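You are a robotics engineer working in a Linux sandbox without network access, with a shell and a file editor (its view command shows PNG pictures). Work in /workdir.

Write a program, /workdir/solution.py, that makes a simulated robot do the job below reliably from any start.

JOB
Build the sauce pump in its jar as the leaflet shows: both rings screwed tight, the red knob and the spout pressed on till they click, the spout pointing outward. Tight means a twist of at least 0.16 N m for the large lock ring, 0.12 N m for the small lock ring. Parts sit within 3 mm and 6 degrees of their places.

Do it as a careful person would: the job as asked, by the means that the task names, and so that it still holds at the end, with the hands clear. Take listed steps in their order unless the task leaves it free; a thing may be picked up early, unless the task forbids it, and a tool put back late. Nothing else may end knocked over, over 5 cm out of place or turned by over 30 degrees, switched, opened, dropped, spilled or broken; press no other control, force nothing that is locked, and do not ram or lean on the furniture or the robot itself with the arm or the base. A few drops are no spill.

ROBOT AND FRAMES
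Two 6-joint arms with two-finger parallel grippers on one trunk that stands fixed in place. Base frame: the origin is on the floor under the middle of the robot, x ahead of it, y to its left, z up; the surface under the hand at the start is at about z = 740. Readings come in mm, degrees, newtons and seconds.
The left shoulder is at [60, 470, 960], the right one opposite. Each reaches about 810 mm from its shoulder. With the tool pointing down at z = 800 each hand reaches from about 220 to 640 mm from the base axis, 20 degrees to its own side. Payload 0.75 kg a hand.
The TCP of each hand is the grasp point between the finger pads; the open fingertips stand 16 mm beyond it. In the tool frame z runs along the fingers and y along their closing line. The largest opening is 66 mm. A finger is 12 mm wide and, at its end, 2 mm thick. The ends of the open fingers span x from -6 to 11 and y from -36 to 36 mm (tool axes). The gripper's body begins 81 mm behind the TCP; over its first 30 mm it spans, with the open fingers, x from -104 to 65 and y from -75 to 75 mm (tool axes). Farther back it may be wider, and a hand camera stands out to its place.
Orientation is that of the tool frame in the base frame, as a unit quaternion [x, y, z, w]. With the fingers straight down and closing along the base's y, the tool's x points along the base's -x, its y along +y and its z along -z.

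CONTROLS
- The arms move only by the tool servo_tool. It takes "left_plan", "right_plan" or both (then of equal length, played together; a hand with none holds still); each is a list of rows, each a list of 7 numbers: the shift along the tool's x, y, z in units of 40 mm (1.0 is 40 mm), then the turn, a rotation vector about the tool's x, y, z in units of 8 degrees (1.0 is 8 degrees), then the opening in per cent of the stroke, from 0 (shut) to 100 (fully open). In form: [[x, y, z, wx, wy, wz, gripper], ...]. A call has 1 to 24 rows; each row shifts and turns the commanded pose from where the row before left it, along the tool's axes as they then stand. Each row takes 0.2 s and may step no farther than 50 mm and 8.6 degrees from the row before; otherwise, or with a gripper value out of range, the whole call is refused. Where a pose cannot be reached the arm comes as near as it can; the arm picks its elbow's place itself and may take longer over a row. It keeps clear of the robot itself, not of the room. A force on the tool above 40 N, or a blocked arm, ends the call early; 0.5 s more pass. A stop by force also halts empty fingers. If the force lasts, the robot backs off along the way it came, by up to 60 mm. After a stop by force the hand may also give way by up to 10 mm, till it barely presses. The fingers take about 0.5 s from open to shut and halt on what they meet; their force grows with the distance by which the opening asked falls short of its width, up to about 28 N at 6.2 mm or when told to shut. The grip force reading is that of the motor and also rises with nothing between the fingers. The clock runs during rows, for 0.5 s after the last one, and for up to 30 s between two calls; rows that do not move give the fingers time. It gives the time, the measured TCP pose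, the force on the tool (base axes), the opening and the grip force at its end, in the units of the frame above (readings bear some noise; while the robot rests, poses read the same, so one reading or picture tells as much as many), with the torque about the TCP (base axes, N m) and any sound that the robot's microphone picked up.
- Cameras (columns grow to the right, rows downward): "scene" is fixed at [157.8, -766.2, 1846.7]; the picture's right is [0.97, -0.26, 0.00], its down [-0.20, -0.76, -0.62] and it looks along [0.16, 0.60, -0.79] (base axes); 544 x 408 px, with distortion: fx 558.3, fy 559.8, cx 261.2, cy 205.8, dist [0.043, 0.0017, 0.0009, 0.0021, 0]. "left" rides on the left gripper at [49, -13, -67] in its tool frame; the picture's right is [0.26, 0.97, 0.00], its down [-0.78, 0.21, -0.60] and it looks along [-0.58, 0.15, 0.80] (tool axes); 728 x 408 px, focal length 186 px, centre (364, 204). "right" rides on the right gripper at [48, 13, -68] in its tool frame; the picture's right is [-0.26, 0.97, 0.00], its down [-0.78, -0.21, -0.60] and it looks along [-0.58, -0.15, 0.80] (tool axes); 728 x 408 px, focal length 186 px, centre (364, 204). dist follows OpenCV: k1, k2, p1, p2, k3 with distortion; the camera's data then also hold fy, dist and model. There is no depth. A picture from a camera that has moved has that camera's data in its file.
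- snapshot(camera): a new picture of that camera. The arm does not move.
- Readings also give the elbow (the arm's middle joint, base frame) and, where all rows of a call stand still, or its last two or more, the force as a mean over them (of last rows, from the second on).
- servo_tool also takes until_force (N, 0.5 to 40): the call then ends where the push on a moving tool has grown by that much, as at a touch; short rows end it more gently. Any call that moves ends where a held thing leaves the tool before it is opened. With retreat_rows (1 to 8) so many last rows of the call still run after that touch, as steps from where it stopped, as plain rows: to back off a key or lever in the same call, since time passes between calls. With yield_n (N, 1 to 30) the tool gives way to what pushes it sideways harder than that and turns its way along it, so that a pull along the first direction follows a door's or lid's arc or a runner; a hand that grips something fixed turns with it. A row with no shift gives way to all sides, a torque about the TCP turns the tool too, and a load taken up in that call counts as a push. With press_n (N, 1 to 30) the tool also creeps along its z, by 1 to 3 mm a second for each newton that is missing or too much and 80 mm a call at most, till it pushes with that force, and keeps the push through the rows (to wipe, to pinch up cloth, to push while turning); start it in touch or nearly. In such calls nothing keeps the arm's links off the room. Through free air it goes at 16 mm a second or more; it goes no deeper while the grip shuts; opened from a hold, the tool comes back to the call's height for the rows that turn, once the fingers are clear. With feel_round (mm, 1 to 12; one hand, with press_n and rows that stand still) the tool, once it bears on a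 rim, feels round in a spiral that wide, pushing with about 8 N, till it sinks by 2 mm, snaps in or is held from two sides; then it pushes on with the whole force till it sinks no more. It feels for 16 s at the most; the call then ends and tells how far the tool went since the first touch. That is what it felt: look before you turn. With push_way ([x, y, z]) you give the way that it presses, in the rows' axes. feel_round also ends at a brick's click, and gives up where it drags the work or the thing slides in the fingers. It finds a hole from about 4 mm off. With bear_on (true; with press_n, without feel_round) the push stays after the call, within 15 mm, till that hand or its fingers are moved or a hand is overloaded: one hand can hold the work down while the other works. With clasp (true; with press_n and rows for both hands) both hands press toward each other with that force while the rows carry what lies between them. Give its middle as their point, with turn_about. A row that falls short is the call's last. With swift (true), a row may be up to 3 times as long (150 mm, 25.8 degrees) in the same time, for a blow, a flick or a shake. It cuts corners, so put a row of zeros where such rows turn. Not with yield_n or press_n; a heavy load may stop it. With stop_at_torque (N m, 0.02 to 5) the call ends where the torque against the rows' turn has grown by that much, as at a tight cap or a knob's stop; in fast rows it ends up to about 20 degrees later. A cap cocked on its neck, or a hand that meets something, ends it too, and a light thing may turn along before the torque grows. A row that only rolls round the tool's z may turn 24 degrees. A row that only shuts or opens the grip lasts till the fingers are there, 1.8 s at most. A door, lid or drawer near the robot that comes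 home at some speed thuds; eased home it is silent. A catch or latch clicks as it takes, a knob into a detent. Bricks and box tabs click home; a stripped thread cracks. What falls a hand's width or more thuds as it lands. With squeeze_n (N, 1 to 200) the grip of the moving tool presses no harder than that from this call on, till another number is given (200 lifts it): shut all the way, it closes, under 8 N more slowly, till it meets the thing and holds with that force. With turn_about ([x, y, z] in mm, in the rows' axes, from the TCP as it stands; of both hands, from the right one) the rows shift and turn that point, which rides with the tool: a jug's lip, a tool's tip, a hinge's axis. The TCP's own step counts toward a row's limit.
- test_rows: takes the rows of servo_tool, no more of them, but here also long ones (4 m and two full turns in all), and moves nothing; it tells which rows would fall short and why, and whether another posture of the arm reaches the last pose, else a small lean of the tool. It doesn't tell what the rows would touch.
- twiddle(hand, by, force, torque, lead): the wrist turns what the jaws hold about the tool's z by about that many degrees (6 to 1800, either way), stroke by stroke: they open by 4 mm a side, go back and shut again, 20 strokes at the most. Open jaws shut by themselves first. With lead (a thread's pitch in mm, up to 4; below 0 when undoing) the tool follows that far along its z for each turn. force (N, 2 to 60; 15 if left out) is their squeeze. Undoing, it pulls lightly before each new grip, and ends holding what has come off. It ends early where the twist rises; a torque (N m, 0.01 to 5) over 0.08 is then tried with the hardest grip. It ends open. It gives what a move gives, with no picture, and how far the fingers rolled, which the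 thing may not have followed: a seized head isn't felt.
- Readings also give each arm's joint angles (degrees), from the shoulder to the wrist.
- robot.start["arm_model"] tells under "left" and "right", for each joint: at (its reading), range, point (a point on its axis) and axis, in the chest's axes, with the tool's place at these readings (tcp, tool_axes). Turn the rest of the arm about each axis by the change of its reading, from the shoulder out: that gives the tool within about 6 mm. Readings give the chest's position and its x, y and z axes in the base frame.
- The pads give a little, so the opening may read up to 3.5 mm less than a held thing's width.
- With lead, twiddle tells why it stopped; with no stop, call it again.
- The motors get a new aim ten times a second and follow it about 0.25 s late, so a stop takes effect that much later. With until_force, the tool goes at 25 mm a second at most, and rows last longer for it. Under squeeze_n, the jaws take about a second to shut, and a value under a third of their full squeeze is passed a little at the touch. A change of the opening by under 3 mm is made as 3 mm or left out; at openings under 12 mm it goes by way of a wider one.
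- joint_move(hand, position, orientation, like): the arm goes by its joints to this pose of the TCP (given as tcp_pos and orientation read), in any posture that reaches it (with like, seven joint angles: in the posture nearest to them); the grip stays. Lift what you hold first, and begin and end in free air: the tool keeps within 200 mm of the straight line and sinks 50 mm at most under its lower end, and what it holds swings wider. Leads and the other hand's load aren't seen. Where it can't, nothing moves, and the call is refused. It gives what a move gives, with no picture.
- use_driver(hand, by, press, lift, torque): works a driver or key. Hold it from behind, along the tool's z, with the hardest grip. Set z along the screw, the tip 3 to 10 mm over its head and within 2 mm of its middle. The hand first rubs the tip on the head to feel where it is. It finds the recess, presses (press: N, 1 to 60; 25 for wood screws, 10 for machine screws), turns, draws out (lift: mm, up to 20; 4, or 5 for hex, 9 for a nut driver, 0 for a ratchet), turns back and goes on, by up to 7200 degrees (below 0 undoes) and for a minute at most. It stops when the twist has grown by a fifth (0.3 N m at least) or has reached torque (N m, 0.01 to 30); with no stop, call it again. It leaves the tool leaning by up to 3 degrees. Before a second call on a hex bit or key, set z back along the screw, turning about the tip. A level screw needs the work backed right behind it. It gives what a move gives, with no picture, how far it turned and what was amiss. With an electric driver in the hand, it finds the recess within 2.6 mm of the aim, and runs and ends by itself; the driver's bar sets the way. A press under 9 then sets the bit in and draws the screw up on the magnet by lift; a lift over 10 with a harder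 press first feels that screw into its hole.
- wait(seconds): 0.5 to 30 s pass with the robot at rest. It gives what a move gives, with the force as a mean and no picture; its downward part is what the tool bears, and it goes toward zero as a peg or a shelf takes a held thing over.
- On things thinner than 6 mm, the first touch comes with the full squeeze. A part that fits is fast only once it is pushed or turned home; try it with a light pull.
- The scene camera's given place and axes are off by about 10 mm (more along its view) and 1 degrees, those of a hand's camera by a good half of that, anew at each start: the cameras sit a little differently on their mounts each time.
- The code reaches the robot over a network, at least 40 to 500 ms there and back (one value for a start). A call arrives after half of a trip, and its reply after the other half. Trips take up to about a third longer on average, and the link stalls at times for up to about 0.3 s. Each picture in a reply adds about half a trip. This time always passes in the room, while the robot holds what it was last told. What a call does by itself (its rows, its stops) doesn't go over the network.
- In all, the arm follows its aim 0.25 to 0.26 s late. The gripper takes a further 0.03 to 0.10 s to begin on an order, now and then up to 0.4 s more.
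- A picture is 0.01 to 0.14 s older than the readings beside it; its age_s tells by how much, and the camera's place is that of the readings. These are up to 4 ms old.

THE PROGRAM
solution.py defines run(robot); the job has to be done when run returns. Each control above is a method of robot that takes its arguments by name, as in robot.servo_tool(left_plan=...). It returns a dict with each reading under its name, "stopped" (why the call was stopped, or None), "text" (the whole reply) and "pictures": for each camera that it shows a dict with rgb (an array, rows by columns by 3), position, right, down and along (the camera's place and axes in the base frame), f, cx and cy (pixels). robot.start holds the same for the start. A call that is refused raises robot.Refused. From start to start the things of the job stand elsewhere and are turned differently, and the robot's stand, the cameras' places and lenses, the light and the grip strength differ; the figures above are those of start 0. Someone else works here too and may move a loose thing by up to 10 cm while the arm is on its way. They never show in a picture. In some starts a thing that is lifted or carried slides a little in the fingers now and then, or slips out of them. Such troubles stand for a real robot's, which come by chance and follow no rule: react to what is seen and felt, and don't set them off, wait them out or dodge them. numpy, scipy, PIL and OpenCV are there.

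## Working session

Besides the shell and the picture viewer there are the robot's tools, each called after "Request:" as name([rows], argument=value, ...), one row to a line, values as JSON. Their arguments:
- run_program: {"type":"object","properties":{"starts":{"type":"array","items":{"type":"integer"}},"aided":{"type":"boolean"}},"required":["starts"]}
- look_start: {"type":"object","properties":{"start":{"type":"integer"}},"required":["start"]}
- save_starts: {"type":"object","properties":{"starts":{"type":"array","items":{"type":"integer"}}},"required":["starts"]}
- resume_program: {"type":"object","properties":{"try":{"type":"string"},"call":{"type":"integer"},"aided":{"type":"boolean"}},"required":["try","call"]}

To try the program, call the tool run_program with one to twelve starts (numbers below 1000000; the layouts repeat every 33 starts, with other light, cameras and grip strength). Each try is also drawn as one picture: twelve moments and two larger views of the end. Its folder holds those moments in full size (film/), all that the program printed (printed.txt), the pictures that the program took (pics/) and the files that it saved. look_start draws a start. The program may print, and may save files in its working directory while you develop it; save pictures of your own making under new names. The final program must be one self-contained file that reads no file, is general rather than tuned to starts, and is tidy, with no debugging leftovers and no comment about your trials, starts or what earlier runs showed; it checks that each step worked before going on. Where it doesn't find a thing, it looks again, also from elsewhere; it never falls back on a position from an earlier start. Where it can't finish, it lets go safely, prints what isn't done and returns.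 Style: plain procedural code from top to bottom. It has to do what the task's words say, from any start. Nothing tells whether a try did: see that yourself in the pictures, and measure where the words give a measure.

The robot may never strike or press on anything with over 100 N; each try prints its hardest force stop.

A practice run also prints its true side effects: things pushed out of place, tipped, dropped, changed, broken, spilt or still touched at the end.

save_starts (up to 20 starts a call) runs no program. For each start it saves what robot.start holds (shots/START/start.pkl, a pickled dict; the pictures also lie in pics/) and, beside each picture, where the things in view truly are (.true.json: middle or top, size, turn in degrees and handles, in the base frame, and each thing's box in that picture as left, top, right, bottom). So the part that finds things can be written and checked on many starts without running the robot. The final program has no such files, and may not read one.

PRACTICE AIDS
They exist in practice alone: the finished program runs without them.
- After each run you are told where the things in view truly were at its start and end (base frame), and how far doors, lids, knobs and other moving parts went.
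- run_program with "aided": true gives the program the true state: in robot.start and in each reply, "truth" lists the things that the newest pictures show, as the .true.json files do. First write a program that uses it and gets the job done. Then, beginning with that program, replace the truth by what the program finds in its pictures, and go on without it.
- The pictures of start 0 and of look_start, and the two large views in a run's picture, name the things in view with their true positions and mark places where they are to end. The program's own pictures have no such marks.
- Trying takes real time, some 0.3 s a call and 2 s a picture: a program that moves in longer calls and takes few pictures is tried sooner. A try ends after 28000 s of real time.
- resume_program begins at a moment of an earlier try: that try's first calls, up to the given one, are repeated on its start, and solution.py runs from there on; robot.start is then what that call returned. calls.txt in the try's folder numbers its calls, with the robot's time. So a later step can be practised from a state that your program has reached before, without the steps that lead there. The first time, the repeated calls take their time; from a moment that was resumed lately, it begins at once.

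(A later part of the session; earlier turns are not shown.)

```bash
cd /workdir; cat src/a_kin.py src/a_shapes.py src/b_cam.py
```

```text
"""Builds the sauce pump in its jar, step by step as the leaflet shows.

Lengths are in mm. A pose is a 4 x 4 matrix in the base frame. "True" poses are
the readings corrected by the joint offsets that the hand cameras reveal.
"""
from contextlib import suppress
from functools import cache
from itertools import islice

import cv2
import numpy as np
from scipy import ndimage
from scipy.spatial import ConvexHull, cKDTree
from scipy.spatial.transform import Rotation

HANDS = ("left", "right")
UPPER_ARM, ELBOW_OFFSET, FOREARM, HAND = np.hypot(300, 60), np.arctan2(60, 300), 300.0, 200.0
JOINT_LOW = np.radians([-170, -100, 6, -170, 6, -170])
JOINT_HIGH = np.radians([170, 68, 172, 170, 123, 170])
STROKE = 66.0
# The robot keeps each of these points of its hand and wrist ahead of or above an edge of its own stand, given as x and z.
HAND_HULL = np.array([[x, side * y, z] for side in (1, -1) for xs, y, z in (
    ((-5, 10), 36, 16), ((-15, 15), 57, -25), ((-15, 15), 57, -52), ((-15, 15), 57, -80), ((49,), 30, -64),
    ((-85, -50, -15, 45), 39, -81), ((-85, 45), 39, -115), ((-85, 45), 39, -150)) for x in xs] + [[0, 0, -HAND]] * 2)
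STAND_EDGES = np.array([[179, 825]] * (len(HAND_HULL) - 2) + [[145, 985], [215, 850]])
WEIGHTS = {"body": 0.44, "large ring": 0.22, "lid": 0.17}
UP = np.array([0.0, 0.0, 1.0])

state = {"table": 740.0, "mat tone": np.float32([4.85, 0.2, 0.2]), "fallen": set(), "lost": {}, "clicked": set(),
         "leeway": 0, "pump shares": [0.5]}
arms = {hand: {} for hand in HANDS}
places = {}
built = []


# ---------------------------------------------------------------- geometry

def turn(axis, angle):
    i, j = [(1, 2), (2, 0), (0, 1)][axis]
    matrix = np.eye(3)
    matrix[i, i] = matrix[j, j] = np.cos(angle)
    matrix[j, i] = np.sin(angle)
    matrix[i, j] = -matrix[j, i]
    return matrix


def make_pose(position, rotation=np.eye(3)):
    pose = np.eye(4)
    pose[:3, :3], pose[:3, 3] = rotation, position
    return pose


def upright(x, y, z, yaw=0.0):
    return make_pose([x, y, z], turn(2, yaw))


def inverse(pose):
    return np.linalg.inv(pose)


def shifted(pose, shift):
    return make_pose(pose[:3, 3] + shift, pose[:3, :3])


def small_pose(values):
    return make_pose(values[:3], cv2.Rodrigues(np.array(values[3:6], float))[0])


def nudge(frame, values):
    return frame @ small_pose(values) @ inverse(frame)


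def apply(pose, points):
    return np.asarray(points) @ pose[:3, :3].T + pose[:3, 3]


def unit(vectors):
    return vectors / np.maximum(np.linalg.norm(vectors, axis=-1, keepdims=True), 1e-9)


def wrap(angle):
    return (angle + np.pi) % (2 * np.pi) - np.pi


def yaw_of(pose):
    return np.arctan2(pose[1, 0], pose[0, 0])


def tilt_of(pose):
    return np.degrees(np.arccos(np.clip(pose[2, 2], -1, 1)))


def pointing(heading, lean=0.0, roll=0.0):
    """Tool axes: fingers down, leaning toward heading (degrees), the camera behind them."""
    return turn(2, np.radians(heading)) @ turn(1, np.radians(180 - lean)) @ turn(2, np.radians(roll))


def robust_fit(residuals, values, spread, scales, prior=None):
    """Gauss-Newton with Cauchy weights of the given scales and a Gaussian prior."""
    values, spread = np.array(values, float), np.asarray(spread, float)
    prior = values.copy() if prior is None else prior
    for scale in scales:
        miss = residuals(values)
        slopes = np.array([(residuals(values + step) - miss) / 1e-4 for step in np.diag(spread * 1e-4)]).T
        weights = 1 / (scale ** 2 + miss ** 2)
        normal = slopes.T @ (slopes * weights[:, None]) + np.eye(len(values))
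        values -= spread * np.linalg.solve(normal, slopes.T @ (miss * weights) + (values - prior) / spread)
    return values, spread * np.sqrt(np.diag(np.linalg.inv(normal)))


# ---------------------------------------------------------------- the arms

def forward(hand, joints):
    forearm = turn(2, joints[0]) @ turn(1, joints[1] + joints[2])
    rotation = forearm @ turn(2, joints[3]) @ turn(1, joints[4]) @ turn(2, joints[5])
    return make_pose(elbow_of(hand, joints) + FOREARM * forearm[:, 2] + HAND * rotation[:, 2], rotation)


def elbow_of(hand, joints):
    slope = joints[1] + ELBOW_OFFSET
    way = [np.sin(slope) * np.cos(joints[0]), np.sin(slope) * np.sin(joints[0]), np.cos(slope)]
    return arms[hand]["shoulder"] + UPPER_ARM * np.array(way)


def joints_for(hand, pose):
    wrist = pose[:3, 3] - HAND * pose[:3, 2] - arms[hand]["shoulder"]
    span = min(np.linalg.norm(wrist), UPPER_ARM + FOREARM)
    waist = np.arctan2(wrist[1], wrist[0])
    rise = np.arccos(np.clip((UPPER_ARM ** 2 + span ** 2 - FOREARM ** 2) / (2 * UPPER_ARM * span), -1, 1))
    bend = np.arccos(np.clip((span ** 2 - UPPER_ARM ** 2 - FOREARM ** 2) / (2 * UPPER_ARM * FOREARM), -1, 1))
    shoulder = np.arctan2(np.hypot(*wrist[:2]), wrist[2]) - rise - ELBOW_OFFSET
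    elbow = bend + ELBOW_OFFSET
    rest = (turn(2, waist) @ turn(1, shoulder + elbow)).T @ pose[:3, :3]
    return np.array([waist, shoulder, elbow, np.arctan2(rest[1, 2], rest[0, 2]),
                     np.arccos(np.clip(rest[2, 2], -1, 1)), np.arctan2(rest[2, 1], -rest[2, 0])])


def readings_for(hand, pose):
    """The joint readings at which the hand truly has this pose."""
    return joints_for(hand, shifted(pose, -arms[hand]["base"])) - arms[hand]["offsets"]


def shoulder_load(hand, pose, name):
    """What the arm and a part weigh on the shoulder, in kg mm; it can lift about 1050."""
    points = np.array([elbow_of(hand, joints_for(hand, pose)), pose[:3, 3] - HAND * pose[:3, 2], pose[:3, 3]])
    return np.linalg.norm((points - arms[hand]["shoulder"])[:, :2], axis=1) @ [0.77, 0.7, 0.28 + WEIGHTS.get(name, 0.05)]


def reach_margin(hand, pose):
    """Degrees to the nearest limit: of a joint, the stretched elbow, the shoulder's strength or the robot's stand."""
    joints = readings_for(hand, pose)
    stretch = joints[2] + min(arms[hand]["offsets"][2], 0) - ELBOW_OFFSET - np.radians(11)
    margin = np.degrees(min(stretch, (joints - JOINT_LOW).min(), (JOINT_HIGH - joints).min()))
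    if arms[hand]["load"] in WEIGHTS:
        margin = min(margin, (1035 - shoulder_load(hand, pose, arms[hand]["load"])) / 10)
    if pose[0, 3] < 450:
        beyond = apply(forward(hand, joints), HAND_HULL)[:, [0, 2]] - STAND_EDGES
        margin = min(margin, (np.linalg.norm(beyond.clip(0), axis=1).min() - 4) / 3)
    return margin


def read_pose(reply, hand):
    return make_pose(reply[hand + "_tcp_pos"], Rotation.from_quat(reply[hand + "_orientation"]).as_matrix())


def true_pose(hand, joints=None):
    joints = arms[hand]["joints"] if joints is None else joints
    return shifted(forward(hand, joints + arms[hand]["offsets"]), arms[hand]["base"])


def camera_pose(picture):
    axes = np.column_stack([picture["right"], picture["down"], picture["along"]])
    return make_pose(picture["position"], Rotation.from_matrix(axes).as_matrix())


# ---------------------------------------------------------------- shapes

def outline(half_x, half_y, corner, z, x=0.0):
    """A closed rectangle with round corners, lying level."""
    angles = (np.arange(33) + 0.5) * np.pi / 16
    way = np.column_stack([np.cos(angles), np.sin(angles)])
    flat = np.sign(way) * [half_x - corner, half_y - corner] + corner * 1.003 * way + [x, 0]
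    return np.column_stack([flat, np.full(33, float(z))])


def circle(radius, z, x=0.0):
    return outline(radius, radius, radius, z, x)


def solid(low, high):
    """The convex body between two rings of corners, with its planes: the sides first, then both ends."""
    if np.allclose(low[0], low[-1]):
        low, high = low[:-1], high[:-1]
    normals = np.cross(np.roll(low, -1, 0) - low + np.roll(high, -1, 0) - high, high - low)
    ends = [np.cross(ring[len(ring) // 4] - ring[0], ring[len(ring) // 2] - ring[0]) for ring in (low, high)]
    normals, through = unit(np.vstack([normals, *ends])), np.vstack([low, low[0], high[0]])
    normals *= np.sign(((through - (low + high).mean(0) / 2) * normals).sum(1))[:, None]
    return {"rings": (low, high), "planes": np.column_stack([normals, -(normals * through).sum(1)])}


def slab(half_x, half_y, corner, low, high, x=0.0):
    return solid(outline(half_x, half_y, corner, low, x), outline(half_x, half_y, corner, high, x))


def post(radius, low, high, x=0.0):
    return slab(radius, radius, radius, low, high, x)


def pipe(radius, start, end):
    axes = Rotation.align_vectors(np.subtract(end, start), UP)[0].as_matrix()
    return solid(*(circle(radius, 0) @ axes.T + point for point in (start, end)))


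def block(x, y, z):
    return solid(*(np.array([[x[i], y[j], height] for i, j in ((0, 0), (1, 0), (1, 1), (0, 1))], float) for height in z))


def rims(*solids):
    return [np.vstack([ring, ring[:1]]) for piece in solids for ring in piece["rings"]]


def make_shape(solids, lines=(), sides=None, clear=(), **more):
    """solids hide what is behind them, clear ones only stand in the way; lines and sides show as edges."""
    bulk = [*solids, *clear]
    corners = np.vstack([ring for piece in bulk for ring in piece["rings"]])
    return {"solids": solids, "lines": list(lines), "sides": solids if sides is None else sides, "bulk": bulk,
            "corners": corners, "middle": (corners.min(0) + corners.max(0)) / 2, "channels": np.float32([1, 1, 0.6]), **more}


def turned_shape(steps, hole=None, **more):
    """A round part from its steps, each (radius, low, high), and the hole in its top."""
    solids = [post(*step) for step in steps]
    return make_shape(solids, rims(*solids) + ([circle(hole, steps[-1][2])] if hole else []), **more)


def ball_shape(radius):
    return make_shape([post(0.85 * radius, 0, 2 * radius)], sides=[], mirror=radius, channels=np.float32([0, 2, 1]))


LARGE_TUBE, SMALL_TUBE, TUBE_TOP = -30.0, 36.3, 132.0
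SPOUT_BEND = [(0, 0, 32), (0, 0, 46.4), (1.6, 0, 52.2), (5.8, 0, 56.4), (11.6, 0, 58), (50.4, 0, 58), (57, 0, 56), (60, 0, 51),
              (65.7, 0, 36)]
SPOUT_PIPES = [pipe(6, *ends) for ends in zip(SPOUT_BEND, SPOUT_BEND[1:])]
BODY = [slab(52, 21, 11, 0, 14), post(18, 14, TUBE_TOP, LARGE_TUBE), post(11.5, 14, TUBE_TOP, SMALL_TUBE)]
BODY_RIMS = [outline(52, 21, 11, 14), circle(18, TUBE_TOP, LARGE_TUBE), circle(14.8, TUBE_TOP, LARGE_TUBE),
             circle(11.5, TUBE_TOP, SMALL_TUBE), circle(8.9, TUBE_TOP, SMALL_TUBE)]

SHAPES = {
    "jar": make_shape([slab(80, 55, 19, 0, 10.2)], rims(slab(80, 55, 19, 0, 10.2)) + [outline(69.4, 44.4, 12, 112)],
                      clear=[slab(70, 45, 12, 0, 112)]),
    "body": make_shape(BODY, BODY_RIMS, [], lying=make_shape(BODY, [*BODY_RIMS, outline(52, 21, 11, 0)], BODY[1:])),
    "large ball": ball_shape(9.5),
    "small ball": ball_shape(7),
    "spring": turned_shape([(13.7, 0, 45)]),
    "rod": make_shape([post(14.7, 0, 10), post(5, 10, 113.5)], rims(post(14.7, 0, 10)) + [circle(3.7, 115)]),
    "lid": make_shape([slab(72, 47, 13.5, 5, 9), slab(57, 25, 12, 9, 22, -1)],
                      rims(slab(72, 47, 13.5, 5, 9)) + [outline(57, 25, 12, 22, -1), circle(18.8, 22, LARGE_TUBE),
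                                                        circle(12.2, 22, SMALL_TUBE)], [], clear=[slab(66, 41, 10, 0, 5)]),
    "bush": turned_shape([(14, 0, 7.3), (17.5, 7.3, 10.7), (8.6, 10.7, 22.7)], 5.5),
    "large ring": turned_shape([(23.5, 0, 28)], 10.1),
    "small ring": turned_shape([(16.7, 0, 15)], 12.2),
    "first collar": turned_shape([(12, 0, 10.3)], 5.3),
    "second collar": turned_shape([(12, 0, 10.3)], 5.3),
    "spout": make_shape([post(7.8, 0, 16), post(11, 16, 29), solid(circle(11, 29), circle(7.5, 31.8)), *SPOUT_PIPES],
                        rims(post(11, 16, 29)) + [circle(7.4, 0), circle(6, 31.8), rims(SPOUT_PIPES[-1])[1]]),
    "knob": make_shape([post(19.8, 0, 16.5), solid(circle(19.8, 16.5), circle(9, 21.5))], rims(post(19.8, 0, 16.5)),
                       [post(19.8, 0, 16.5)]),
    "drying block": make_shape([slab(80, 25, 6, 0, 20)], rims(slab(80, 25, 6, 0, 20)), []),
}
ROUND = [name for name in SHAPES if name not in ("jar", "body", "lid", "spout", "drying block")]
ENCLOSED = ("large ball", "small ball", "spring")

# Sections of a finger from its tip back: z, then x from back to front, then y from the inner face out.
FINGER = [(15, -1.2, 8.1, 0, 1.5), (-25, -15.6, 16.4, 3.9, 19.3), (-42, -22, 21, 5.6, 29), (-60, -28, 21, 7.3, 29),
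          (-81, -28, 20, 7.3, 29)]
FINGER_EDGES = [(-24.44, 6.37, -50), (-1.13, 0, 14.71), (8.05, 0.17, 15.13), (8.05, 1.38, 15.13), (16.26, 19.19, -25)]
PAD = np.array([2.0, 0, 11])
# The bulky parts of a hand: its camera, its body and its wrist.
PALM = [block((28, 66), (-34, 34), (-81, -56)), block((-104, 65), (-75, 75), (-150, -81)), block((-45, 45), (-45, 45), (-240, -150))]


# ---------------------------------------------------------------- pictures

def place_view(view):
    view["tool"] = true_pose(view["hand"], view["joints"])
    view["pose"] = view["tool"] @ arms[view["hand"]]["mount"]
    return view


def pixel_rays(view, pixels):
    flat = (np.asarray(pixels, float) - view["centre"]) / view["f"]
    return unit(np.concatenate([flat, np.ones_like(flat[..., :1])], -1))


def project(view, points):
    local = (points - view["pose"][:3, 3]) @ view["pose"][:3, :3]
    return local[..., :2] / np.maximum(local[..., 2:], 1e-3) * view["f"] + view["centre"]


def sample(image, pixels):
    pixels = pixels.astype(np.float32)
    return cv2.remap(image, pixels[..., 0], pixels[..., 1], cv2.INTER_LINEAR, borderMode=cv2.BORDER_REPLICATE)


def tones(view):
    """The picture as log brightness, green over red and green over blue."""
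    if "tones" not in view:
        red, green, blue = np.log(cv2.GaussianBlur(view["rgb"].astype(np.float32), (0, 0), 0.6) + 25).transpose(2, 0, 1)
        view["tones"] = np.dstack([0.3 * red + 0.5 * green + 0.2 * blue, green - red, green - blue])
    return view["tones"]


@cache
def finger_solids(width):
    solids = []
    for side in (1, -1):
        rings = [np.array([[x, side * (width / 2 + y), z] for x, y in
                           ((back, inner), (front, inner), (front, outer), (back, outer))])
                 for z, back, front, inner, outer in FINGER]
        solids += [solid(low, high) for low, high in zip(rings[1:], rings)]
    return solids


def mask_of(view, things):
    """1 where the picture shows something else than the things, each given as (pose, solids)."""
    mask = np.ones(view["rgb"].shape[:2], np.uint8)
    for pose, solids in things:
        for piece in solids:
            corners = apply(pose, np.vstack(piece["rings"]))
            corners = project(view, corners[(corners - view["pose"][:3, 3]) @ view["pose"][:3, 2] > 1])
            if len(corners):
                cv2.fillConvexPoly(mask, cv2.convexHull(np.clip(corners, -9000, 9000).round().astype(np.int32)), 0)
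    return cv2.erode(mask, np.ones((7, 7)))


def finger_mask(view):
    if "clear" not in view:
        view["clear"] = mask_of(view, [(view["tool"], finger_solids(view["width"]))])
    return view["clear"]


# ---------------------------------------------------------------- fitting shapes to edges

def hidden(points, eye, solids, margin):
    """Which points have one of the convex solids, grown by the margin, between them and the eye."""
    result = np.zeros(len(points), bool)
    for piece in solids:
        normals, offsets = piece["planes"][:, :3], piece["planes"][:, 3] - margin
        here, there = points @ normals.T + offsets, normals @ eye + offsets
        share = here / np.where(here == there, 1e-9, here - there)
        result |= np.where(here > there, share, 0).max(1).clip(0) < np.where(here <= there, share, 1).min(1).clip(None, 1)
    return result


def along(line, spacing):
    """Evenly spaced points of a polyline, with its direction at each."""
    lengths = np.r_[0, np.cumsum(np.linalg.norm(np.diff(line, axis=0), axis=1))]
    count = int(np.clip(lengths[-1] / spacing, 2, 70))
    places = (np.arange(count) + 0.5) / count * lengths[-1]
    before, after = (np.array([np.interp(places + step, lengths, axis) for axis in line.T]).T for step in (-0.5, 0.5))
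    return np.hstack([(before + after) / 2, unit(after - before)])


def visible_edges(shape, pose, view, names):
    """Points and directions of the shape's edges that the view can show, in the shape's frame."""
    shape = shape.get("lying", shape) if tilt_of(pose) > 45 else shape
    eye = apply(inverse(pose), view["pose"][:3, 3])
    spacing = max(1.5, 3 * np.linalg.norm(eye - shape["middle"]) / view["f"])
    lines = list(shape["lines"])
    for piece in shape["sides"]:
        low, high = piece["rings"]
        facing = piece["planes"][:-2] @ np.r_[eye, 1] > 0
        lines += [np.array([low[k], high[k]]) for k in np.flatnonzero(facing != np.roll(facing, 1))]
    if "mirror" in shape:
        axis = unit(unit(eye - shape["middle"]) + pose[2, :3])
        lines.append(shape["middle"] + shape["mirror"] * (0.6 * axis + Rotation.align_vectors(axis, UP)[0].apply(circle(0.8, 0))))
    edges = np.vstack([along(line, spacing) for line in lines])
    if "mirror" not in shape:
        edges = edges[~hidden(edges[:, :3], eye, shape["solids"], -0.25)]
    for name, (place, solids) in {"fingers": (view["tool"], finger_solids(view["width"])), **view["things"]}.items():
        if name not in names:
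            local = inverse(place)
            edges = edges[~hidden(apply(local @ pose, edges[:, :3]), apply(local, view["pose"][:3, 3]), solids, 0.7)]
    pixels = project(view, apply(pose, edges[:, :3]))
    return edges[((pixels > 3) & (pixels < np.array(view["rgb"].shape[1::-1]) - 4)).all(1)]


def edge_profiles(shape, pose, view, names, reach, frame):
    """For each edge point: how its picture moves with the pose, and the contrast across the edge."""
    edges = visible_edges(shape, pose, view, names)
    points = edges[:, :3]
    pixels = project(view, apply(pose, points))
    way = unit(project(view, apply(pose, points + 0.1 * edges[:, 3:])) - pixels)
    across = way[:, ::-1] * [1, -1]
    slopes = [((project(view, apply(pose @ nudge(frame, step), points)) - pixels) * across).sum(1) / 1e-4
              for step in np.eye(6) * 1e-4]
    steps = np.arange(-2 * reach - 1, 2 * reach + 2) / 2
    if len(points) == 0:
        return np.zeros((0, 6)), np.zeros((0, len(steps) - 2))
    places = pixels[:, None] + across[:, None] * steps[:, None]
    values = sum(sample(tones(view), places + shift * way[:, None]) for shift in (-1, 0, 1)) / 3
    return np.array(slopes).T, np.linalg.norm((values[:, 2:] - values[:, :-2]) * shape["channels"], axis=2)


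def fit_edges(shape, poses, views, spread, names, search, frame=None):
    """Moves the shape of the named things, posed for each view, onto the edges in the pictures.

    spread is how far it may be off, along and about the axes of the frame, or else of the room.
    Returns the correction, the share of edge points that were found, and their number.
    """
    frame = make_pose(0 * UP, poses[0][:3, :3].T) if frame is None else frame
    spread, moved = np.asarray(spread, float) + 1e-6, np.zeros(6)
    random = np.random.default_rng(0)
    for stage, reach in enumerate((search, 5, 4) if search else (5, 4)):
        found = [edge_profiles(shape, pose @ nudge(frame, moved), view, names, reach, frame)
                 for pose, view in zip(poses, views)]
        slopes, contrast = np.vstack([f[0] for f in found]) * spread, np.vstack([f[1] for f in found])
        if len(slopes) < 8:
            return np.eye(4), 0.0, 0
        strength = contrast ** 2 / (contrast ** 2 + 0.07 ** 2)
        rows, offsets, guess = np.arange(len(slopes)), np.arange(-2 * reach, 2 * reach + 1) / 2, np.zeros(6)
        if search and stage == 0:
            some = rows[:: 1 + len(rows) // 400]
            crowd = np.zeros((1, 6))
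            for width, blur in ((1, reach / 4), (0.4, reach / 6), (0.15, reach / 12), (0.05, 1)):
                smooth = ndimage.gaussian_filter1d(strength, blur) - ndimage.gaussian_filter1d(strength, 4 * blur + 4)
                smooth[:, [0, -1]] = 0
                crowd = np.vstack([crowd, np.resize(crowd, (900, 6)) + width * random.normal(size=(900, 6))])
                columns = np.clip(2 * (crowd @ slopes[some].T + reach) + 0.5, 0, 4 * reach).astype(int)
                crowd = crowd[np.argsort(0.002 * (crowd ** 2).sum(1) - smooth[some, columns].mean(1))[:20]]
            guess = crowd[0]
        for scale in (1.5, 1.0, 0.7, 0.7):
            weighted = np.sqrt(contrast) * np.exp(-0.5 * ((offsets - (slopes @ guess)[:, None]) / (1.5 * scale)) ** 2)
            weighted[:, 1:-1] *= (contrast[:, 1:-1] >= contrast[:, 2:]) & (contrast[:, 1:-1] > contrast[:, :-2])
            best = weighted[:, 1:-1].argmax(1) + 1
            before, peak, after = (contrast[rows, best + k] for k in (-1, 0, 1))
            target = offsets[best] + np.clip(0.25 * (after - before) / np.maximum(2 * peak - before - after, 1e-6), -0.3, 0.3)
            support = strength[rows, best] / (1 + ((target - slopes @ guess) / scale) ** 2) ** 2
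            weights = support * 0.5
            guess = np.linalg.solve(slopes.T @ (slopes * weights[:, None]) + np.eye(6), slopes.T @ (weights * target) - moved / spread)
        moved += guess * spread
    return nudge(frame, moved), support.mean(), len(support)
```

```bash
cd /workdir; cat src/c_calib.py src/d_move.py
```

```text
# ---------------------------------------------------------------- calibration

def find_mount(hand, views):
    """Finds where the camera sits on the hand from the outline of the fingers."""
    line = np.array(FINGER_EDGES) + [0, views[0]["width"] / 2, 0]
    lines = [piece * [1, side, 1] for side in (1, -1) for piece in (line[:2], line[1:3], line[3:])]
    shape = {**make_shape(finger_solids(views[0]["width"]), lines, []), "solids": []}
    best, found, random = 0, np.eye(4), np.random.default_rng(0)
    for count in range(120):
        step = arms[hand]["mount"][:3, :3] @ random.normal(0, [3.5, 3.5, 8])
        start = shifted(found, step / 2) if count % 2 else make_pose(step)
        correction, share, _ = fit_edges(shape, [view["tool"] @ start for view in views], views, [4, 4, 4] + [0.007] * 3, ["fingers"], 40)
        if share > best:
            best, found = share, start @ correction
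        if count > 8 and best > 0.85 - count / 600:
            break
    arms[hand]["mount"] = inverse(found) @ arms[hand]["mount"]


def find_features(view, pitch):
    """SIFT features of the picture as a camera would see it that looks ahead and down by the pitch."""
    size, focal = 900, 290.0
    axes = (turn(1, np.radians(90 + pitch)) @ turn(2, -np.pi / 2)).T @ view["pose"][:3, :3]
    flat = (np.dstack(np.meshgrid(np.arange(size), np.arange(size))) - size / 2) / focal
    rays = np.dstack([flat, np.ones((size, size))]) @ axes
    pixels = (rays[..., :2] / np.maximum(rays[..., 2:], 1e-3) * view["f"] + view["centre"]).astype(np.float32)
    grey = cv2.remap(cv2.cvtColor(view["rgb"], cv2.COLOR_RGB2GRAY), pixels, None, cv2.INTER_CUBIC)
    mask = cv2.erode(cv2.remap(finger_mask(view), pixels, None, cv2.INTER_NEAREST), np.ones((11, 11)))
    sift = cv2.SIFT_create(900, contrastThreshold=0.025)
    points = {point.pt: cv2.KeyPoint(*point.pt, point.size, 0, point.response, point.octave) for point in sift.detect(grey, mask)}
    points, words = sift.compute(grey, [point for point in points.values() if point.size > 2.2])
    if words is None:
        return np.zeros((0, 3)), np.zeros((0, 128), np.float32)
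    flat = (np.array([point.pt for point in points]) - 0.25 - size / 2) / focal
    return unit(np.column_stack([flat, np.ones(len(flat))]) @ axes), np.sqrt(words / words.sum(1, keepdims=True).clip(1))


def plane_miss(first, second, baseline):
    """How far two rays are from meeting, as an angle."""
    across_first, across_second = np.cross(baseline, first), np.cross(baseline, second)
    size = np.sqrt((across_first ** 2).sum(-1) + (across_second ** 2).sum(-1))
    return (across_first * second).sum(-1) / np.maximum(size, 1e-9)


def match_features(views, features):
    pairs = []
    for i in range(len(views)):
        for j in range(i):
            (rays_i, words_i), (rays_j, words_j) = features[i], features[j]
            pose_i, pose_j = views[i]["pose"], views[j]["pose"]
            if min(len(rays_i), len(rays_j)) < 10 or not 30 < np.linalg.norm(pose_i[:3, 3] - pose_j[:3, 3]) < 450:
                continue
            likeness = words_i @ words_j.T
            rows, best = np.arange(len(rays_i)), likeness.argmax(1)
            top, mutual = likeness[rows, best], likeness.argmax(0)[best] == rows
            likeness[rows, best] = 0
            miss = plane_miss(rays_i @ pose_i[:3, :3].T, rays_j[best] @ pose_j[:3, :3].T, pose_j[:3, 3] - pose_i[:3, 3])
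            good = np.flatnonzero(mutual & (1 - top < 0.5 * (1 - likeness.max(1))) & (top > 0.92) & (abs(miss) < 0.2))
            pairs += [(i, j, *rays_i[k], *rays_j[best[k]]) for k in good[:: 1 + len(good) // 80]]
    return np.array(pairs).reshape(-1, 8)


def calibrate(views):
    """Finds the joint offsets with which the rays of matched features meet; returns how many do."""
    for hand in HANDS:
        find_mount(hand, [place_view(view) for view in views if view["hand"] == hand][:6])
    mounts = [arms[hand]["mount"] for hand in HANDS]
    pairs = np.vstack([match_features(views, [find_features(place_view(view), pitch) for view in views]) for pitch in (30, 90)])
    first, second = pairs[:, 0].astype(int), pairs[:, 1].astype(int)

    def misses(values):
        for hand, mount, own in zip(HANDS, mounts, values.reshape(2, -1)):
            arms[hand].update(offsets=own[:6], mount=mount @ small_pose(own[6:12]), base=own[12:])
        poses = np.array([place_view(view)["pose"] for view in views])
        return plane_miss(np.einsum("nij,nj->ni", poses[first, :3, :3], pairs[:, 2:5]),
                          np.einsum("nij,nj->ni", poses[second, :3, :3], pairs[:, 5:8]),
                          poses[second, :3, 3] - poses[first, :3, 3])

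    spread = np.tile(np.r_[np.radians([1, 0.2, 0.2, 2.5, 2.5, 2.5]), [0.3] * 3, np.radians([0.15] * 3), [1.5] * 3], 2)
    values, _ = robust_fit(misses, np.zeros(30), spread / 8, np.r_[np.geomspace(0.06, 0.002, 14), [0.002] * 4])
    state["calibration"] = values, misses(values)
    return (abs(misses(values)) < 0.003).sum()


# ---------------------------------------------------------------- moving

# Friction holds each joint back by about this much, whichever way it turns.
PLAY = np.radians([0.1, 0.68, 0.34, 0.14, 0.15, 0.14])
# The joints sag by this much more for each 100 mm that the wrist is farther out.
SAG = np.radians([0, -0.3, 0.26, 0, -0.15, 0])
STIFFNESS = np.array([72e3, 255e3, 280e3, 48e3, 75e3, 20e3])


def start_arms(robot):
    state["robot"] = robot
    for hand in HANDS:
        pose = read_pose(robot.start, hand)
        mount = inverse(pose) @ camera_pose(robot.start["pictures"][hand])
        shoulder = np.add(robot.start["arm_model"][hand]["point"][1], robot.start["chest position"])
        arms[hand].update({"shoulder": shoulder, "base": np.zeros(3), "offsets": np.zeros(6), "mount": mount,
                           "given mount": mount, "command": pose, "opening": STROKE, "way": np.zeros(6),
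                           "lag": np.radians([0, -0.8, -0.3, 0, 0, 0]), "unsure": True, "load": None, "grip": None})
    take_readings(robot.start)
    state["view"] = view_of("left", robot.start["pictures"]["left"])


def take_readings(reply):
    for hand in HANDS:
        arm = arms[hand]
        arm["joints"] = joints_for(hand, read_pose(reply, hand))
        arm["width"] = reply[hand + "_grip_width"]
        arm["force"] = np.array(reply[hand + "_wrist_force"])
        if arm["load"]:
            places[arm["load"]] = true_pose(hand) @ arm["grip"]
            if any(sound in str(reply.get("heard")) for sound in ("snap", "click")):
                state["clicked"].add(arm["load"])
    state["reply"] = reply
    return reply


def forget_command(hand):
    """After a stop, or a call that steers by itself, the command lies only about at the measured pose."""
    arms[hand].update(command=forward(hand, arms[hand]["joints"] + arms[hand]["lag"] / 2), unsure=True)


def renew_command(hand):
    """Rows are steps from the commanded pose; where that is not known exactly, a move by the joints sets it."""
    arm = arms[hand]
    if arm["unsure"]:
        pose = forward(hand, arm["joints"] + arm["lag"])
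        with suppress(state["robot"].Refused):
            reply = state["robot"].joint_move(hand=hand, position=pose[:3, 3].tolist(), like=state["reply"][hand + "_joint angles"],
                                              orientation=Rotation.from_matrix(pose[:3, :3]).as_quat().tolist())
            arm.update(command=pose, unsure=bool(take_readings(reply)["stopped"]))


def rows_through(hand, poses):
    rows, last = [], arms[hand]["command"]
    for pose in poses:
        step = inverse(last) @ pose
        spin = Rotation.from_matrix(step[:3, :3]).as_rotvec()
        widest = 23 if abs(step[:3, 3]).max() < 1e-6 and abs(spin[:2]).max() < 1e-6 else 8.3
        count = int(max(np.linalg.norm(step[:3, 3]) / 48, np.degrees(np.linalg.norm(spin)) / widest)) + 1
        for k in range(count):
            shift = Rotation.from_rotvec(-spin * k / count).apply(step[:3, 3] / count)
            rows.append([*(shift / 40).round(8).tolist(), *(np.degrees(spin) / 8 / count).round(8).tolist(),
                         float(100 * arms[hand]["opening"] / STROKE)])
        last = pose
    return rows


def send(commands, **options):
    """Plays commanded poses, {hand: [pose, ...]}; returns why the robot stopped, or None."""
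    rows = {hand: rows_through(hand, poses) for hand, poses in commands.items()}
    length = max(map(len, rows.values()))
    for own in rows.values():
        own += [[0.0] * 6 + own[-1][6:]] * (length - len(own))
    for first in range(0, length, 24):
        plans = {hand + "_plan": own[first:first + 24] for hand, own in rows.items()}
        reply = take_readings(state["robot"].servo_tool(**plans, **options))
        if reply["stopped"] or "out of reach" in reply["text"]:
            for hand in commands:
                forget_command(hand)
            return reply["stopped"] or "out of reach"
    for hand, poses in commands.items():
        arms[hand]["command"] = poses[-1]
    return None


def joints_along(hand, start, goal, stride):
    """Joint readings on the straight way from one true pose to another; the wrist rolls within its range."""
    first, last = readings_for(hand, start), readings_for(hand, goal)
    swing = np.degrees(np.arccos(np.clip(start[:3, 2] @ goal[:3, 2], -1, 1)))
    twist = np.degrees(abs(wrap(last[0] - first[0]) - last[5] + first[5]))
    count = int(max(np.linalg.norm(goal[:3, 3] - start[:3, 3]) / stride, np.hypot(swing, twist) / 7.5)) + 1
    path = []
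    for share in np.arange(1, count + 1) / count:
        blend = start + share * (goal - start)
        joints = readings_for(hand, make_pose(blend[:3, 3], np.outer(unit(blend[:3, 2]), UP)))
        joints[5] = first[5] + share * (last[5] - first[5])
        path.append(joints)
    return path


def commands_along(hand, goals, stride, force):
    """Commanded poses that lead each joint by its sag, its friction and its share of the force to be exerted."""
    arm, commands = arms[hand], []
    before, start = arm["joints"], true_pose(hand)
    for goal in goals:
        for joints in joints_along(hand, start, goal, stride):
            moving = abs(joints - before) > np.radians([0.03, 0.04, 0.05, 0.1, 0.1, 0.2])
            arm["way"] = np.where(moving, np.sign(joints - before), arm["way"])
            before = np.where(moving, joints, before)
            work = np.array([apply(forward(hand, joints + step), PAD) @ force for step in [np.zeros(6), *(1e-4 * np.eye(6))]])
            strain = (work[1:] - work[0]) / 1e-4 / STIFFNESS
            arm["way"] = np.where((abs(strain) > PLAY / 2) & ~(moving & any(force[:2])), np.sign(strain), arm["way"])
            out = UPPER_ARM * np.sin(joints[1] + ELBOW_OFFSET) + FOREARM * np.sin(joints[1] + joints[2])
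            led = joints + arm["lag"] + SAG * (out - 450) / 100 + arm["way"] * PLAY + strain
            led[2] = max(led[2], ELBOW_OFFSET + 0.12)
            commands.append(forward(hand, led))
        start = goal
    return commands


def move_both(goals, stride=40.0, force=None):
    """Moves the hands through true poses, {hand: [pose, ...]}, in touch with a force or in free air, where it learns their sag."""
    commands = {hand: commands_along(hand, poses, stride, 0 * UP if force is None else force) for hand, poses in goals.items()}
    ends = {hand: readings_for(hand, poses[-1]) for hand, poses in goals.items()}
    stopped = send({hand: poses + poses[-1:] for hand, poses in commands.items()})
    if force is not None or stopped == "out of reach":
        return stopped
    if stopped:
        raise RuntimeError(stopped)
    # An arm that is still far from its goal may be swinging, and gets a moment more.
    if any(abs(end - arms[hand]["joints"])[1:3].max() > 0.03 for hand, end in ends.items()):
        send({hand: poses[-1:] * 2 for hand, poses in commands.items()})
    for hand, end in ends.items():
        miss = np.clip(end - arms[hand]["joints"], -0.02, 0.02)
        arms[hand]["lag"] = np.clip(arms[hand]["lag"] + 0.7 * miss, -0.035, 0.035)
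    return None


def move(hand, *goals, **options):
    return move_both({hand: goals}, **options)


def aim_at(hand, goal, tip):
    """The goal or, where the tool already stands almost so, its present pose moved to bring the tip there."""
    pose = true_pose(hand)
    if Rotation.from_matrix(pose[:3, :3].T @ goal[:3, :3]).magnitude() > np.radians(0.8):
        return goal
    return shifted(pose, apply(goal, tip) - apply(pose, tip))


def settle(hand, goal, tip=PAD, within=0.7, heights=()):
    """Comes down by way of the heights over the goal, till a point of the tool rests where the goal has it."""
    for height in (*heights, 0):
        move(hand, aim_at(hand, shifted(goal, height * UP), tip), stride=12)
    for count in range(4):
        miss = apply(goal, tip) - apply(true_pose(hand), tip)
        if count and np.linalg.norm(miss) > 9:
            raise RuntimeError("the %s hand does not get to its place" % hand)
        if np.hypot(*miss[:2]) < within and abs(miss[2]) < 1.6 or move(hand, aim_at(hand, goal, tip), stride=12):
            break
    log('      settled', count, apply(true_pose(hand), tip) - apply(goal, tip))  #dev


def set_opening(hand, opening, rows=1, **options):
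    arms[hand]["opening"] = float(np.clip(opening, 0, STROKE))
    send({hand: [arms[hand]["command"]] * rows}, **options)
    return arms[hand]["width"]


def roll(hand, angle, step, **options):
    """Rolls the hand about its own axis, by so many degrees a row."""
    angles = np.linspace(0, np.radians(angle), int(np.ceil(abs(angle) / step)) + 1)[1:]
    return send({hand: [arms[hand]["command"] @ upright(0, 0, 0, part) for part in angles]}, **options)


def view_of(hand, picture):
    rotation = camera_pose(picture)[:3, :3] @ arms[hand]["given mount"][:3, :3].T
    joints = joints_for(hand, make_pose(state["reply"][hand + "_tcp_pos"], rotation))
    return place_view({"hand": hand, "rgb": np.asarray(picture["rgb"]), "f": picture["f"], "joints": joints,
                       "centre": np.array([picture["cx"], picture["cy"]]) - 0.5, "width": arms[hand]["width"],
                       "things": {name: (pose, SHAPES[name]["solids"]) for name, pose in places.items()}})


def look(hand):
    return view_of(hand, state["robot"].snapshot(camera=hand)["pictures"][hand])


# Hand poses of a look round: x, y to the hand's own side, height, heading toward the middle, lean, roll.
FIRST_SURVEY = [(300, 110, 230, 0, 0, 0), (380, 110, 210, 10, 35, 0), (450, 150, 200, 70, 10, 0), (450, 230, 200, -10, 20, 0),
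                (440, 330, 230, 50, 30, 0), (490, 440, 200, 10, 25, 0), (330, 430, 210, -20, 10, 0),
                (290, 290, 220, 20, 30, 0), (380, 220, 240, -60, 10, 0)]
SECOND_SURVEY = [(330, 120, 195, 40, 10, 100), (510, 90, 200, 40, 35, 120), (550, 250, 200, 25, 25, 120),
                 (540, 400, 200, 10, 15, 120), (380, 400, 195, 0, 0, 100), (300, 260, 195, 20, 0, 60)]


def survey(stations):
    """Both hands pass the stations on their own sides, half a round apart, and take pictures."""
    views = []
    for hand in HANDS:
        renew_command(hand)
    for k in range(len(stations)):
        goals = {}
        for hand, side, ahead in (("left", 1, len(stations) // 2), ("right", -1, 0)):
            x, y, height, heading, lean, spin = stations[(k + ahead) % len(stations)]
            goals[hand] = [make_pose([x, side * y, state["table"] + height], pointing(-side * heading, lean, side * spin))]
        move_both(goals)
        views += [look(hand) for hand in HANDS]
    return views
```

```bash
cd /workdir; cat src/e_plan.py
```

```text
# ---------------------------------------------------------------- keeping clear

@cache
def skin(name):
    """Points all over a part."""
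    points = []
    for piece in SHAPES[name]["bulk"]:
        low, high = piece["rings"]
        rings = [low + share * (high - low) for share in np.linspace(0, 1, int(np.linalg.norm(high - low, axis=1).max() / 14) + 2)]
        rings += [high.mean(0) + share * (high - high.mean(0)) for share in (0.25, 0.6)]
        points += [along(np.vstack([ring, ring[:1]]), 5)[:, :3] for ring in rings]
    return np.vstack(points)


def obstacles(*without):
    held = [arms[hand]["load"] for hand in HANDS]
    return np.vstack([state["clutter"], *(apply(pose, skin(name)) for name, pose in places.items()
                                          if name not in without and name not in held)])


def depth_in(points, solids):
    """About how deep each point lies in the convex solids; below 0 outside."""
    return np.max([-(points @ piece["planes"][:, :3].T + piece["planes"][:, 3]).max(-1) for piece in solids], 0)


def gap(points, solids):
    """About how far the nearest of the points is from the convex solids."""
    corners = np.vstack([ring for piece in solids for ring in piece["rings"]])
    points = points[((points > corners.min(0) - 40) & (points < corners.max(0) + 40)).all(1)]
    return -depth_in(points, solids).max(initial=-40)


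def room(hand, pose, width, points):
    """The gap between the points and the hand at this pose; its bulky parts count as nearer than they are."""
    local = apply(inverse(pose), points[(abs(points - pose[:3, 3]) < 270).all(1)])
    floor = apply(pose, np.vstack([piece["rings"][1] for piece in PALM]))[:, 2].min() - state["table"]
    wrist, elbow = pose[:3, 3] - HAND * pose[:3, 2], elbow_of(hand, joints_for(hand, pose))
    high = points[points[:, 2] > min(wrist[2], elbow[2]) - 90] - wrist
    share = np.clip(high @ (elbow - wrist) / FOREARM ** 2, 0, 1)
    forearm = np.linalg.norm(high - share[:, None] * (elbow - wrist), axis=1).min(initial=100) - 45
    return min(gap(local, finger_solids(round(width))), min(gap(local, PALM), floor + 4, forearm) - 7)


def pose_cost(hand, pose, rise, width, points):
    """How awkward it is to come down to this pose from above; endless where it cannot be done."""
    margin = min(reach_margin(hand, shifted(pose, height * UP)) for height in (0, rise))
    if margin < 1.5:
        return np.inf
    free = min(room(hand, shifted(pose, height * UP), width, points) for height in (0, 30)) + state["leeway"]
    bend, spin = np.degrees(readings_for(hand, pose)[4:])
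    return np.inf if free < 1 or bend < 13 else 20 / (margin + 2) + 20 / (free + 1) + (spin / 143) ** 2 + (19 / bend) ** 4


def raised(hand, pose, height):
    """The pose lifted to the height, drawn in and straightened as far as the arm needs it."""
    pose = shifted(pose, max(height - pose[2, 3], 0) * UP)
    inward = unit((arms[hand]["shoulder"] - pose[:3, 3]) * [1, 1, 0])
    lean = Rotation.align_vectors(-UP, pose[:3, 2])[0].as_rotvec()
    for pull in range(0, 300, 15):
        for share in (0, 0.35, 0.7, 1):
            trial = make_pose(pose[:3, 3] + pull * inward, Rotation.from_rotvec(share * lean).as_matrix() @ pose[:3, :3])
            if reach_margin(hand, trial) > 1.4:
                return trial
    return pose


def route_room(hand, poses, points):
    """The least gap of the hand and its load on the way through the poses; near both ends less will do."""
    arm = arms[hand]
    path = [true_pose(hand, joints) for start, goal in zip(poses, poses[1:]) for joints in joints_along(hand, start, goal, 25)]
    least = 40
    for pose in path:
        free = room(hand, pose, arm["width"], points)
        if arm["load"]:
            load, shape = pose @ arm["grip"], SHAPES[arm["load"]]
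            free = min(free, gap(apply(inverse(load), points), shape["bulk"]), apply(load, shape["corners"])[:, 2].min() - state["table"])
        from_end = min(np.linalg.norm(pose[:3, 3] - end[:3, 3]) for end in (poses[0], poses[-1]))
        least = min(least, free + max(0, 22 - from_end / 3), 40 if reach_margin(hand, pose) > -1 else -20)
    return least


def home_pose(hand):
    return make_pose([300, arms[hand]["shoulder"][1] * 0.85, state["table"] + 260], pointing(0))


def route(hand, goal):
    """The lowest way to the goal that passes well over everything."""
    start, points = true_pose(hand), obstacles()
    low = min(start[2, 3], goal[2, 3])
    ways = [[raised(hand, start, low + rise), raised(hand, goal, low + rise)] for rise in (0, 40, 80, 130, 180, 240, 300)]
    ways = [[]] + ways + [[first, raised(hand, home_pose(hand), first[2, 3]), last] for first, last in ways]
    best = (-np.inf, [])
    for way in ways:
        best = max(best, (route_room(hand, [start, *way, goal], points), way), key=lambda found: found[0])
        if best[0] > 20:
            break
    if best[0] < 2:
        raise RuntimeError("no clear way for the %s hand" % hand)
    return [pose for pose in best[1] if min(abs(pose - end).max() for end in (start, goal)) > 0.01] + [goal]


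def go(hand, goal):
    renew_command(hand)
    move(hand, *route(hand, goal), stride=25.0 if arms[hand]["load"] else 40.0)


def make_way(hand):
    """Takes the other hand to its own side."""
    other = HANDS[hand == "left"]
    if abs(true_pose(other)[1, 3]) < 330:
        go(other, home_pose(other))


# ---------------------------------------------------------------- choosing grasps

# How each part is taken: at which points, its width there, the height of what lies under the fingertips,
# and the headings of the hand, all in the part's own frame.
ANY, LEANS = range(0, 360, 15), (0, 12, 24, 33, 41, 48, -15, -30, -42)
GRIPS = {
    "body": ([(LARGE_TUBE, 0, 118)], 36, 14, ANY),
    "large ball": ([(0, 0, 9)], 19, 0, ANY),
    "small ball": ([(0, 0, 7.5)], 14, 0, ANY),
    "spring": ([(0, 0, 34)], 27, 0, ANY),
    "rod": ([(0, 0, 88)], 10, 10, ANY),
    "lid": ([(x, 0, 17.5) for x in (0, -15, 15)], 50, 9, (0, 180)),
    "bush": ([(0, 0, 18.5)], 17, 10.7, ANY),
    "large ring": ([(0, 0, 15)], 47, 0, ANY),
    "small ring": ([(0, 0, 9)], 33, 0, ANY),
    "first collar": ([(0, 0, 7.5)], 24, 0, ANY),
    "second collar": ([(0, 0, 7.5)], 24, 0, ANY),
    "spout": ([(0, 0, 23)], 22, 0, ANY),
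    "knob": ([(0, 0, 9.5)], 40, 0, ANY),
}
HOVER = 22.0


def grasp_at(point, rotation):
    return make_pose(point - rotation @ PAD, rotation)


@cache
def grasps(name, level):
    """Poses of the hand in the part's frame, each with the part's width there, for a part whose pose has this third row."""
    points, width, floor, headings = GRIPS[name]
    up = np.array(level[:3])
    if name != "spout" and up[2] > 0.7:
        return [(grasp_at([x, y, max(z, floor + 6.5 + 0.07 * abs(lean))], pointing(heading, lean)), width)
                for x, y, z in points for heading in headings for lean in LEANS]
    frames, found = [(make_pose([LARGE_TUBE, 0, 50] if name == "body" else points[0]), width)], []
    if name == "spout":
        frames.append((make_pose([28, 0, 58], turn(1, np.pi / 2)), 12))
    for frame, across in frames:
        tips = np.vstack([piece["rings"][1] for piece in finger_solids(across + 12)])
        for grasp in [frame @ grasp_at(0 * UP, pointing(heading, lean)) for heading in headings for lean in range(-140, 141, 8)]:
            sunk = state["table"] + 0.5 - level[3] - (apply(grasp, tips) @ up).min()
            if sunk < 3.5 and abs(grasp[:3, 1] @ up) < 0.3:
                found.append((shifted(grasp, max(sunk, 0) * up), across))
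    return found


def turns_of(pose, angles=ANY):
    return [shifted(upright(0, 0, 0, angle) @ make_pose([0, 0, 0], pose[:3, :3]), pose[:3, 3]) for angle in np.radians(angles)]


def lean_of(tool):
    return 180 - tilt_of(tool)


def hover_rise(name, place, grasp):
    """How far over the grasp the fingertips are clear of the part."""
    return apply(place, SHAPES[name]["corners"])[:, 2].max() - apply(place @ grasp, PAD)[2] + HOVER + 6


def slant_cost(tool):
    return np.inf if abs(tool[2, 1]) > 0.3 else (lean_of(tool) / 32) ** 2 + 8 * abs(tool[2, 1])


def swing_cost(name, grasp):
    """The body's weight lies beside its large tube, so it swings in fingers that close across its length."""
    return (abs(grasp[1, 1]) / 0.6) ** 6 if name == "body" else 0


def pull_for(hand, name, place, grasp, points):
    """Far out, a heavy part cannot be lifted: the shift along the bench that brings it near enough, or None."""
    length = (shoulder_load(hand, place @ grasp, name) - 1005) / 1.6
    if length < 0:
        return 0 * UP
    inward = unit((arms[hand]["shoulder"] - place[:3, 3]) * [1, 1, 0])
    for angle in np.radians([0, 25, -25, 45, -45]):
        shift = turn(2, angle) @ inward * (length + 15) / np.cos(angle)
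        passed = [shifted(place, share * shift) for share in (0.5, 1.1)]
        if all(min(gap(apply(inverse(pose), points), SHAPES[name]["bulk"]), room(hand, pose @ grasp, 40, points)) > 4 for pose in passed):
            return shift
    return None


def putting_cost(hand, name, tool, rise, width, points):
    cost = slant_cost(tool) + (shoulder_load(hand, tool, name) / 965) ** 40
    return cost + pose_cost(hand, tool, rise + HOVER, width + 9, points) if cost < 30 else np.inf


def task_for(name, goals, rise, hands=HANDS):
    """What is to be done with a part: to bring it down by the rise to one of the goals. The task keeps the costs found for it."""
    return {"name": name, "goals": goals, "rise": rise, "hands": hands, "around": obstacles(name), "known": {}}


def goal_costs(task, hand, grasp, width):
    costs = []
    for goal in task["goals"]:
        key = hand, ((goal @ grasp).round(1) + 0.0).tobytes()
        if key not in task["known"]:
            task["known"][key] = putting_cost(hand, task["name"], goal @ grasp, task["rise"], width, task["around"])
        costs.append(task["known"][key])
    return np.array(costs)


def plan(task, place, tolls=0):
    """The least awkward way to take the part from a place and do the task; its cost is endless where there is none.

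    Each goal may have a toll for what follows from there.
    """
    name, best = task["name"], {"cost": np.inf}
    scene = np.vstack([task["around"], apply(place, skin(name))])
    options = [(slant_cost(place @ grasp) + swing_cost(name, grasp), grasp, width)
               for grasp, width in grasps(name, tuple(place[2].round(3)))]
    for slant, grasp, width in sorted(options, key=lambda option: option[0]):
        for hand in task["hands"] if slant < best["cost"] and lean_of(place @ grasp) < 55 else []:
            if reach_margin(hand, place @ grasp) < 1.5:
                continue
            putting = goal_costs(task, hand, grasp, width) + tolls
            cost = slant + putting.min() + min(shoulder_load(hand, place @ grasp, name) / 965, 1.04) ** 40
            if cost < best["cost"]:
                cost += pose_cost(hand, place @ grasp, hover_rise(name, place, grasp), width + 12, scene)
            pull = pull_for(hand, name, place, grasp, task["around"]) if cost < best["cost"] else None
            if pull is not None and cost + np.linalg.norm(pull) / 8 < best["cost"]:
                best = {"cost": cost + np.linalg.norm(pull) / 8, "hand": hand, "grasp": grasp, "width": width, "pull": pull,
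                        "goal": task["goals"][putting.argmin()]}
    return best
```

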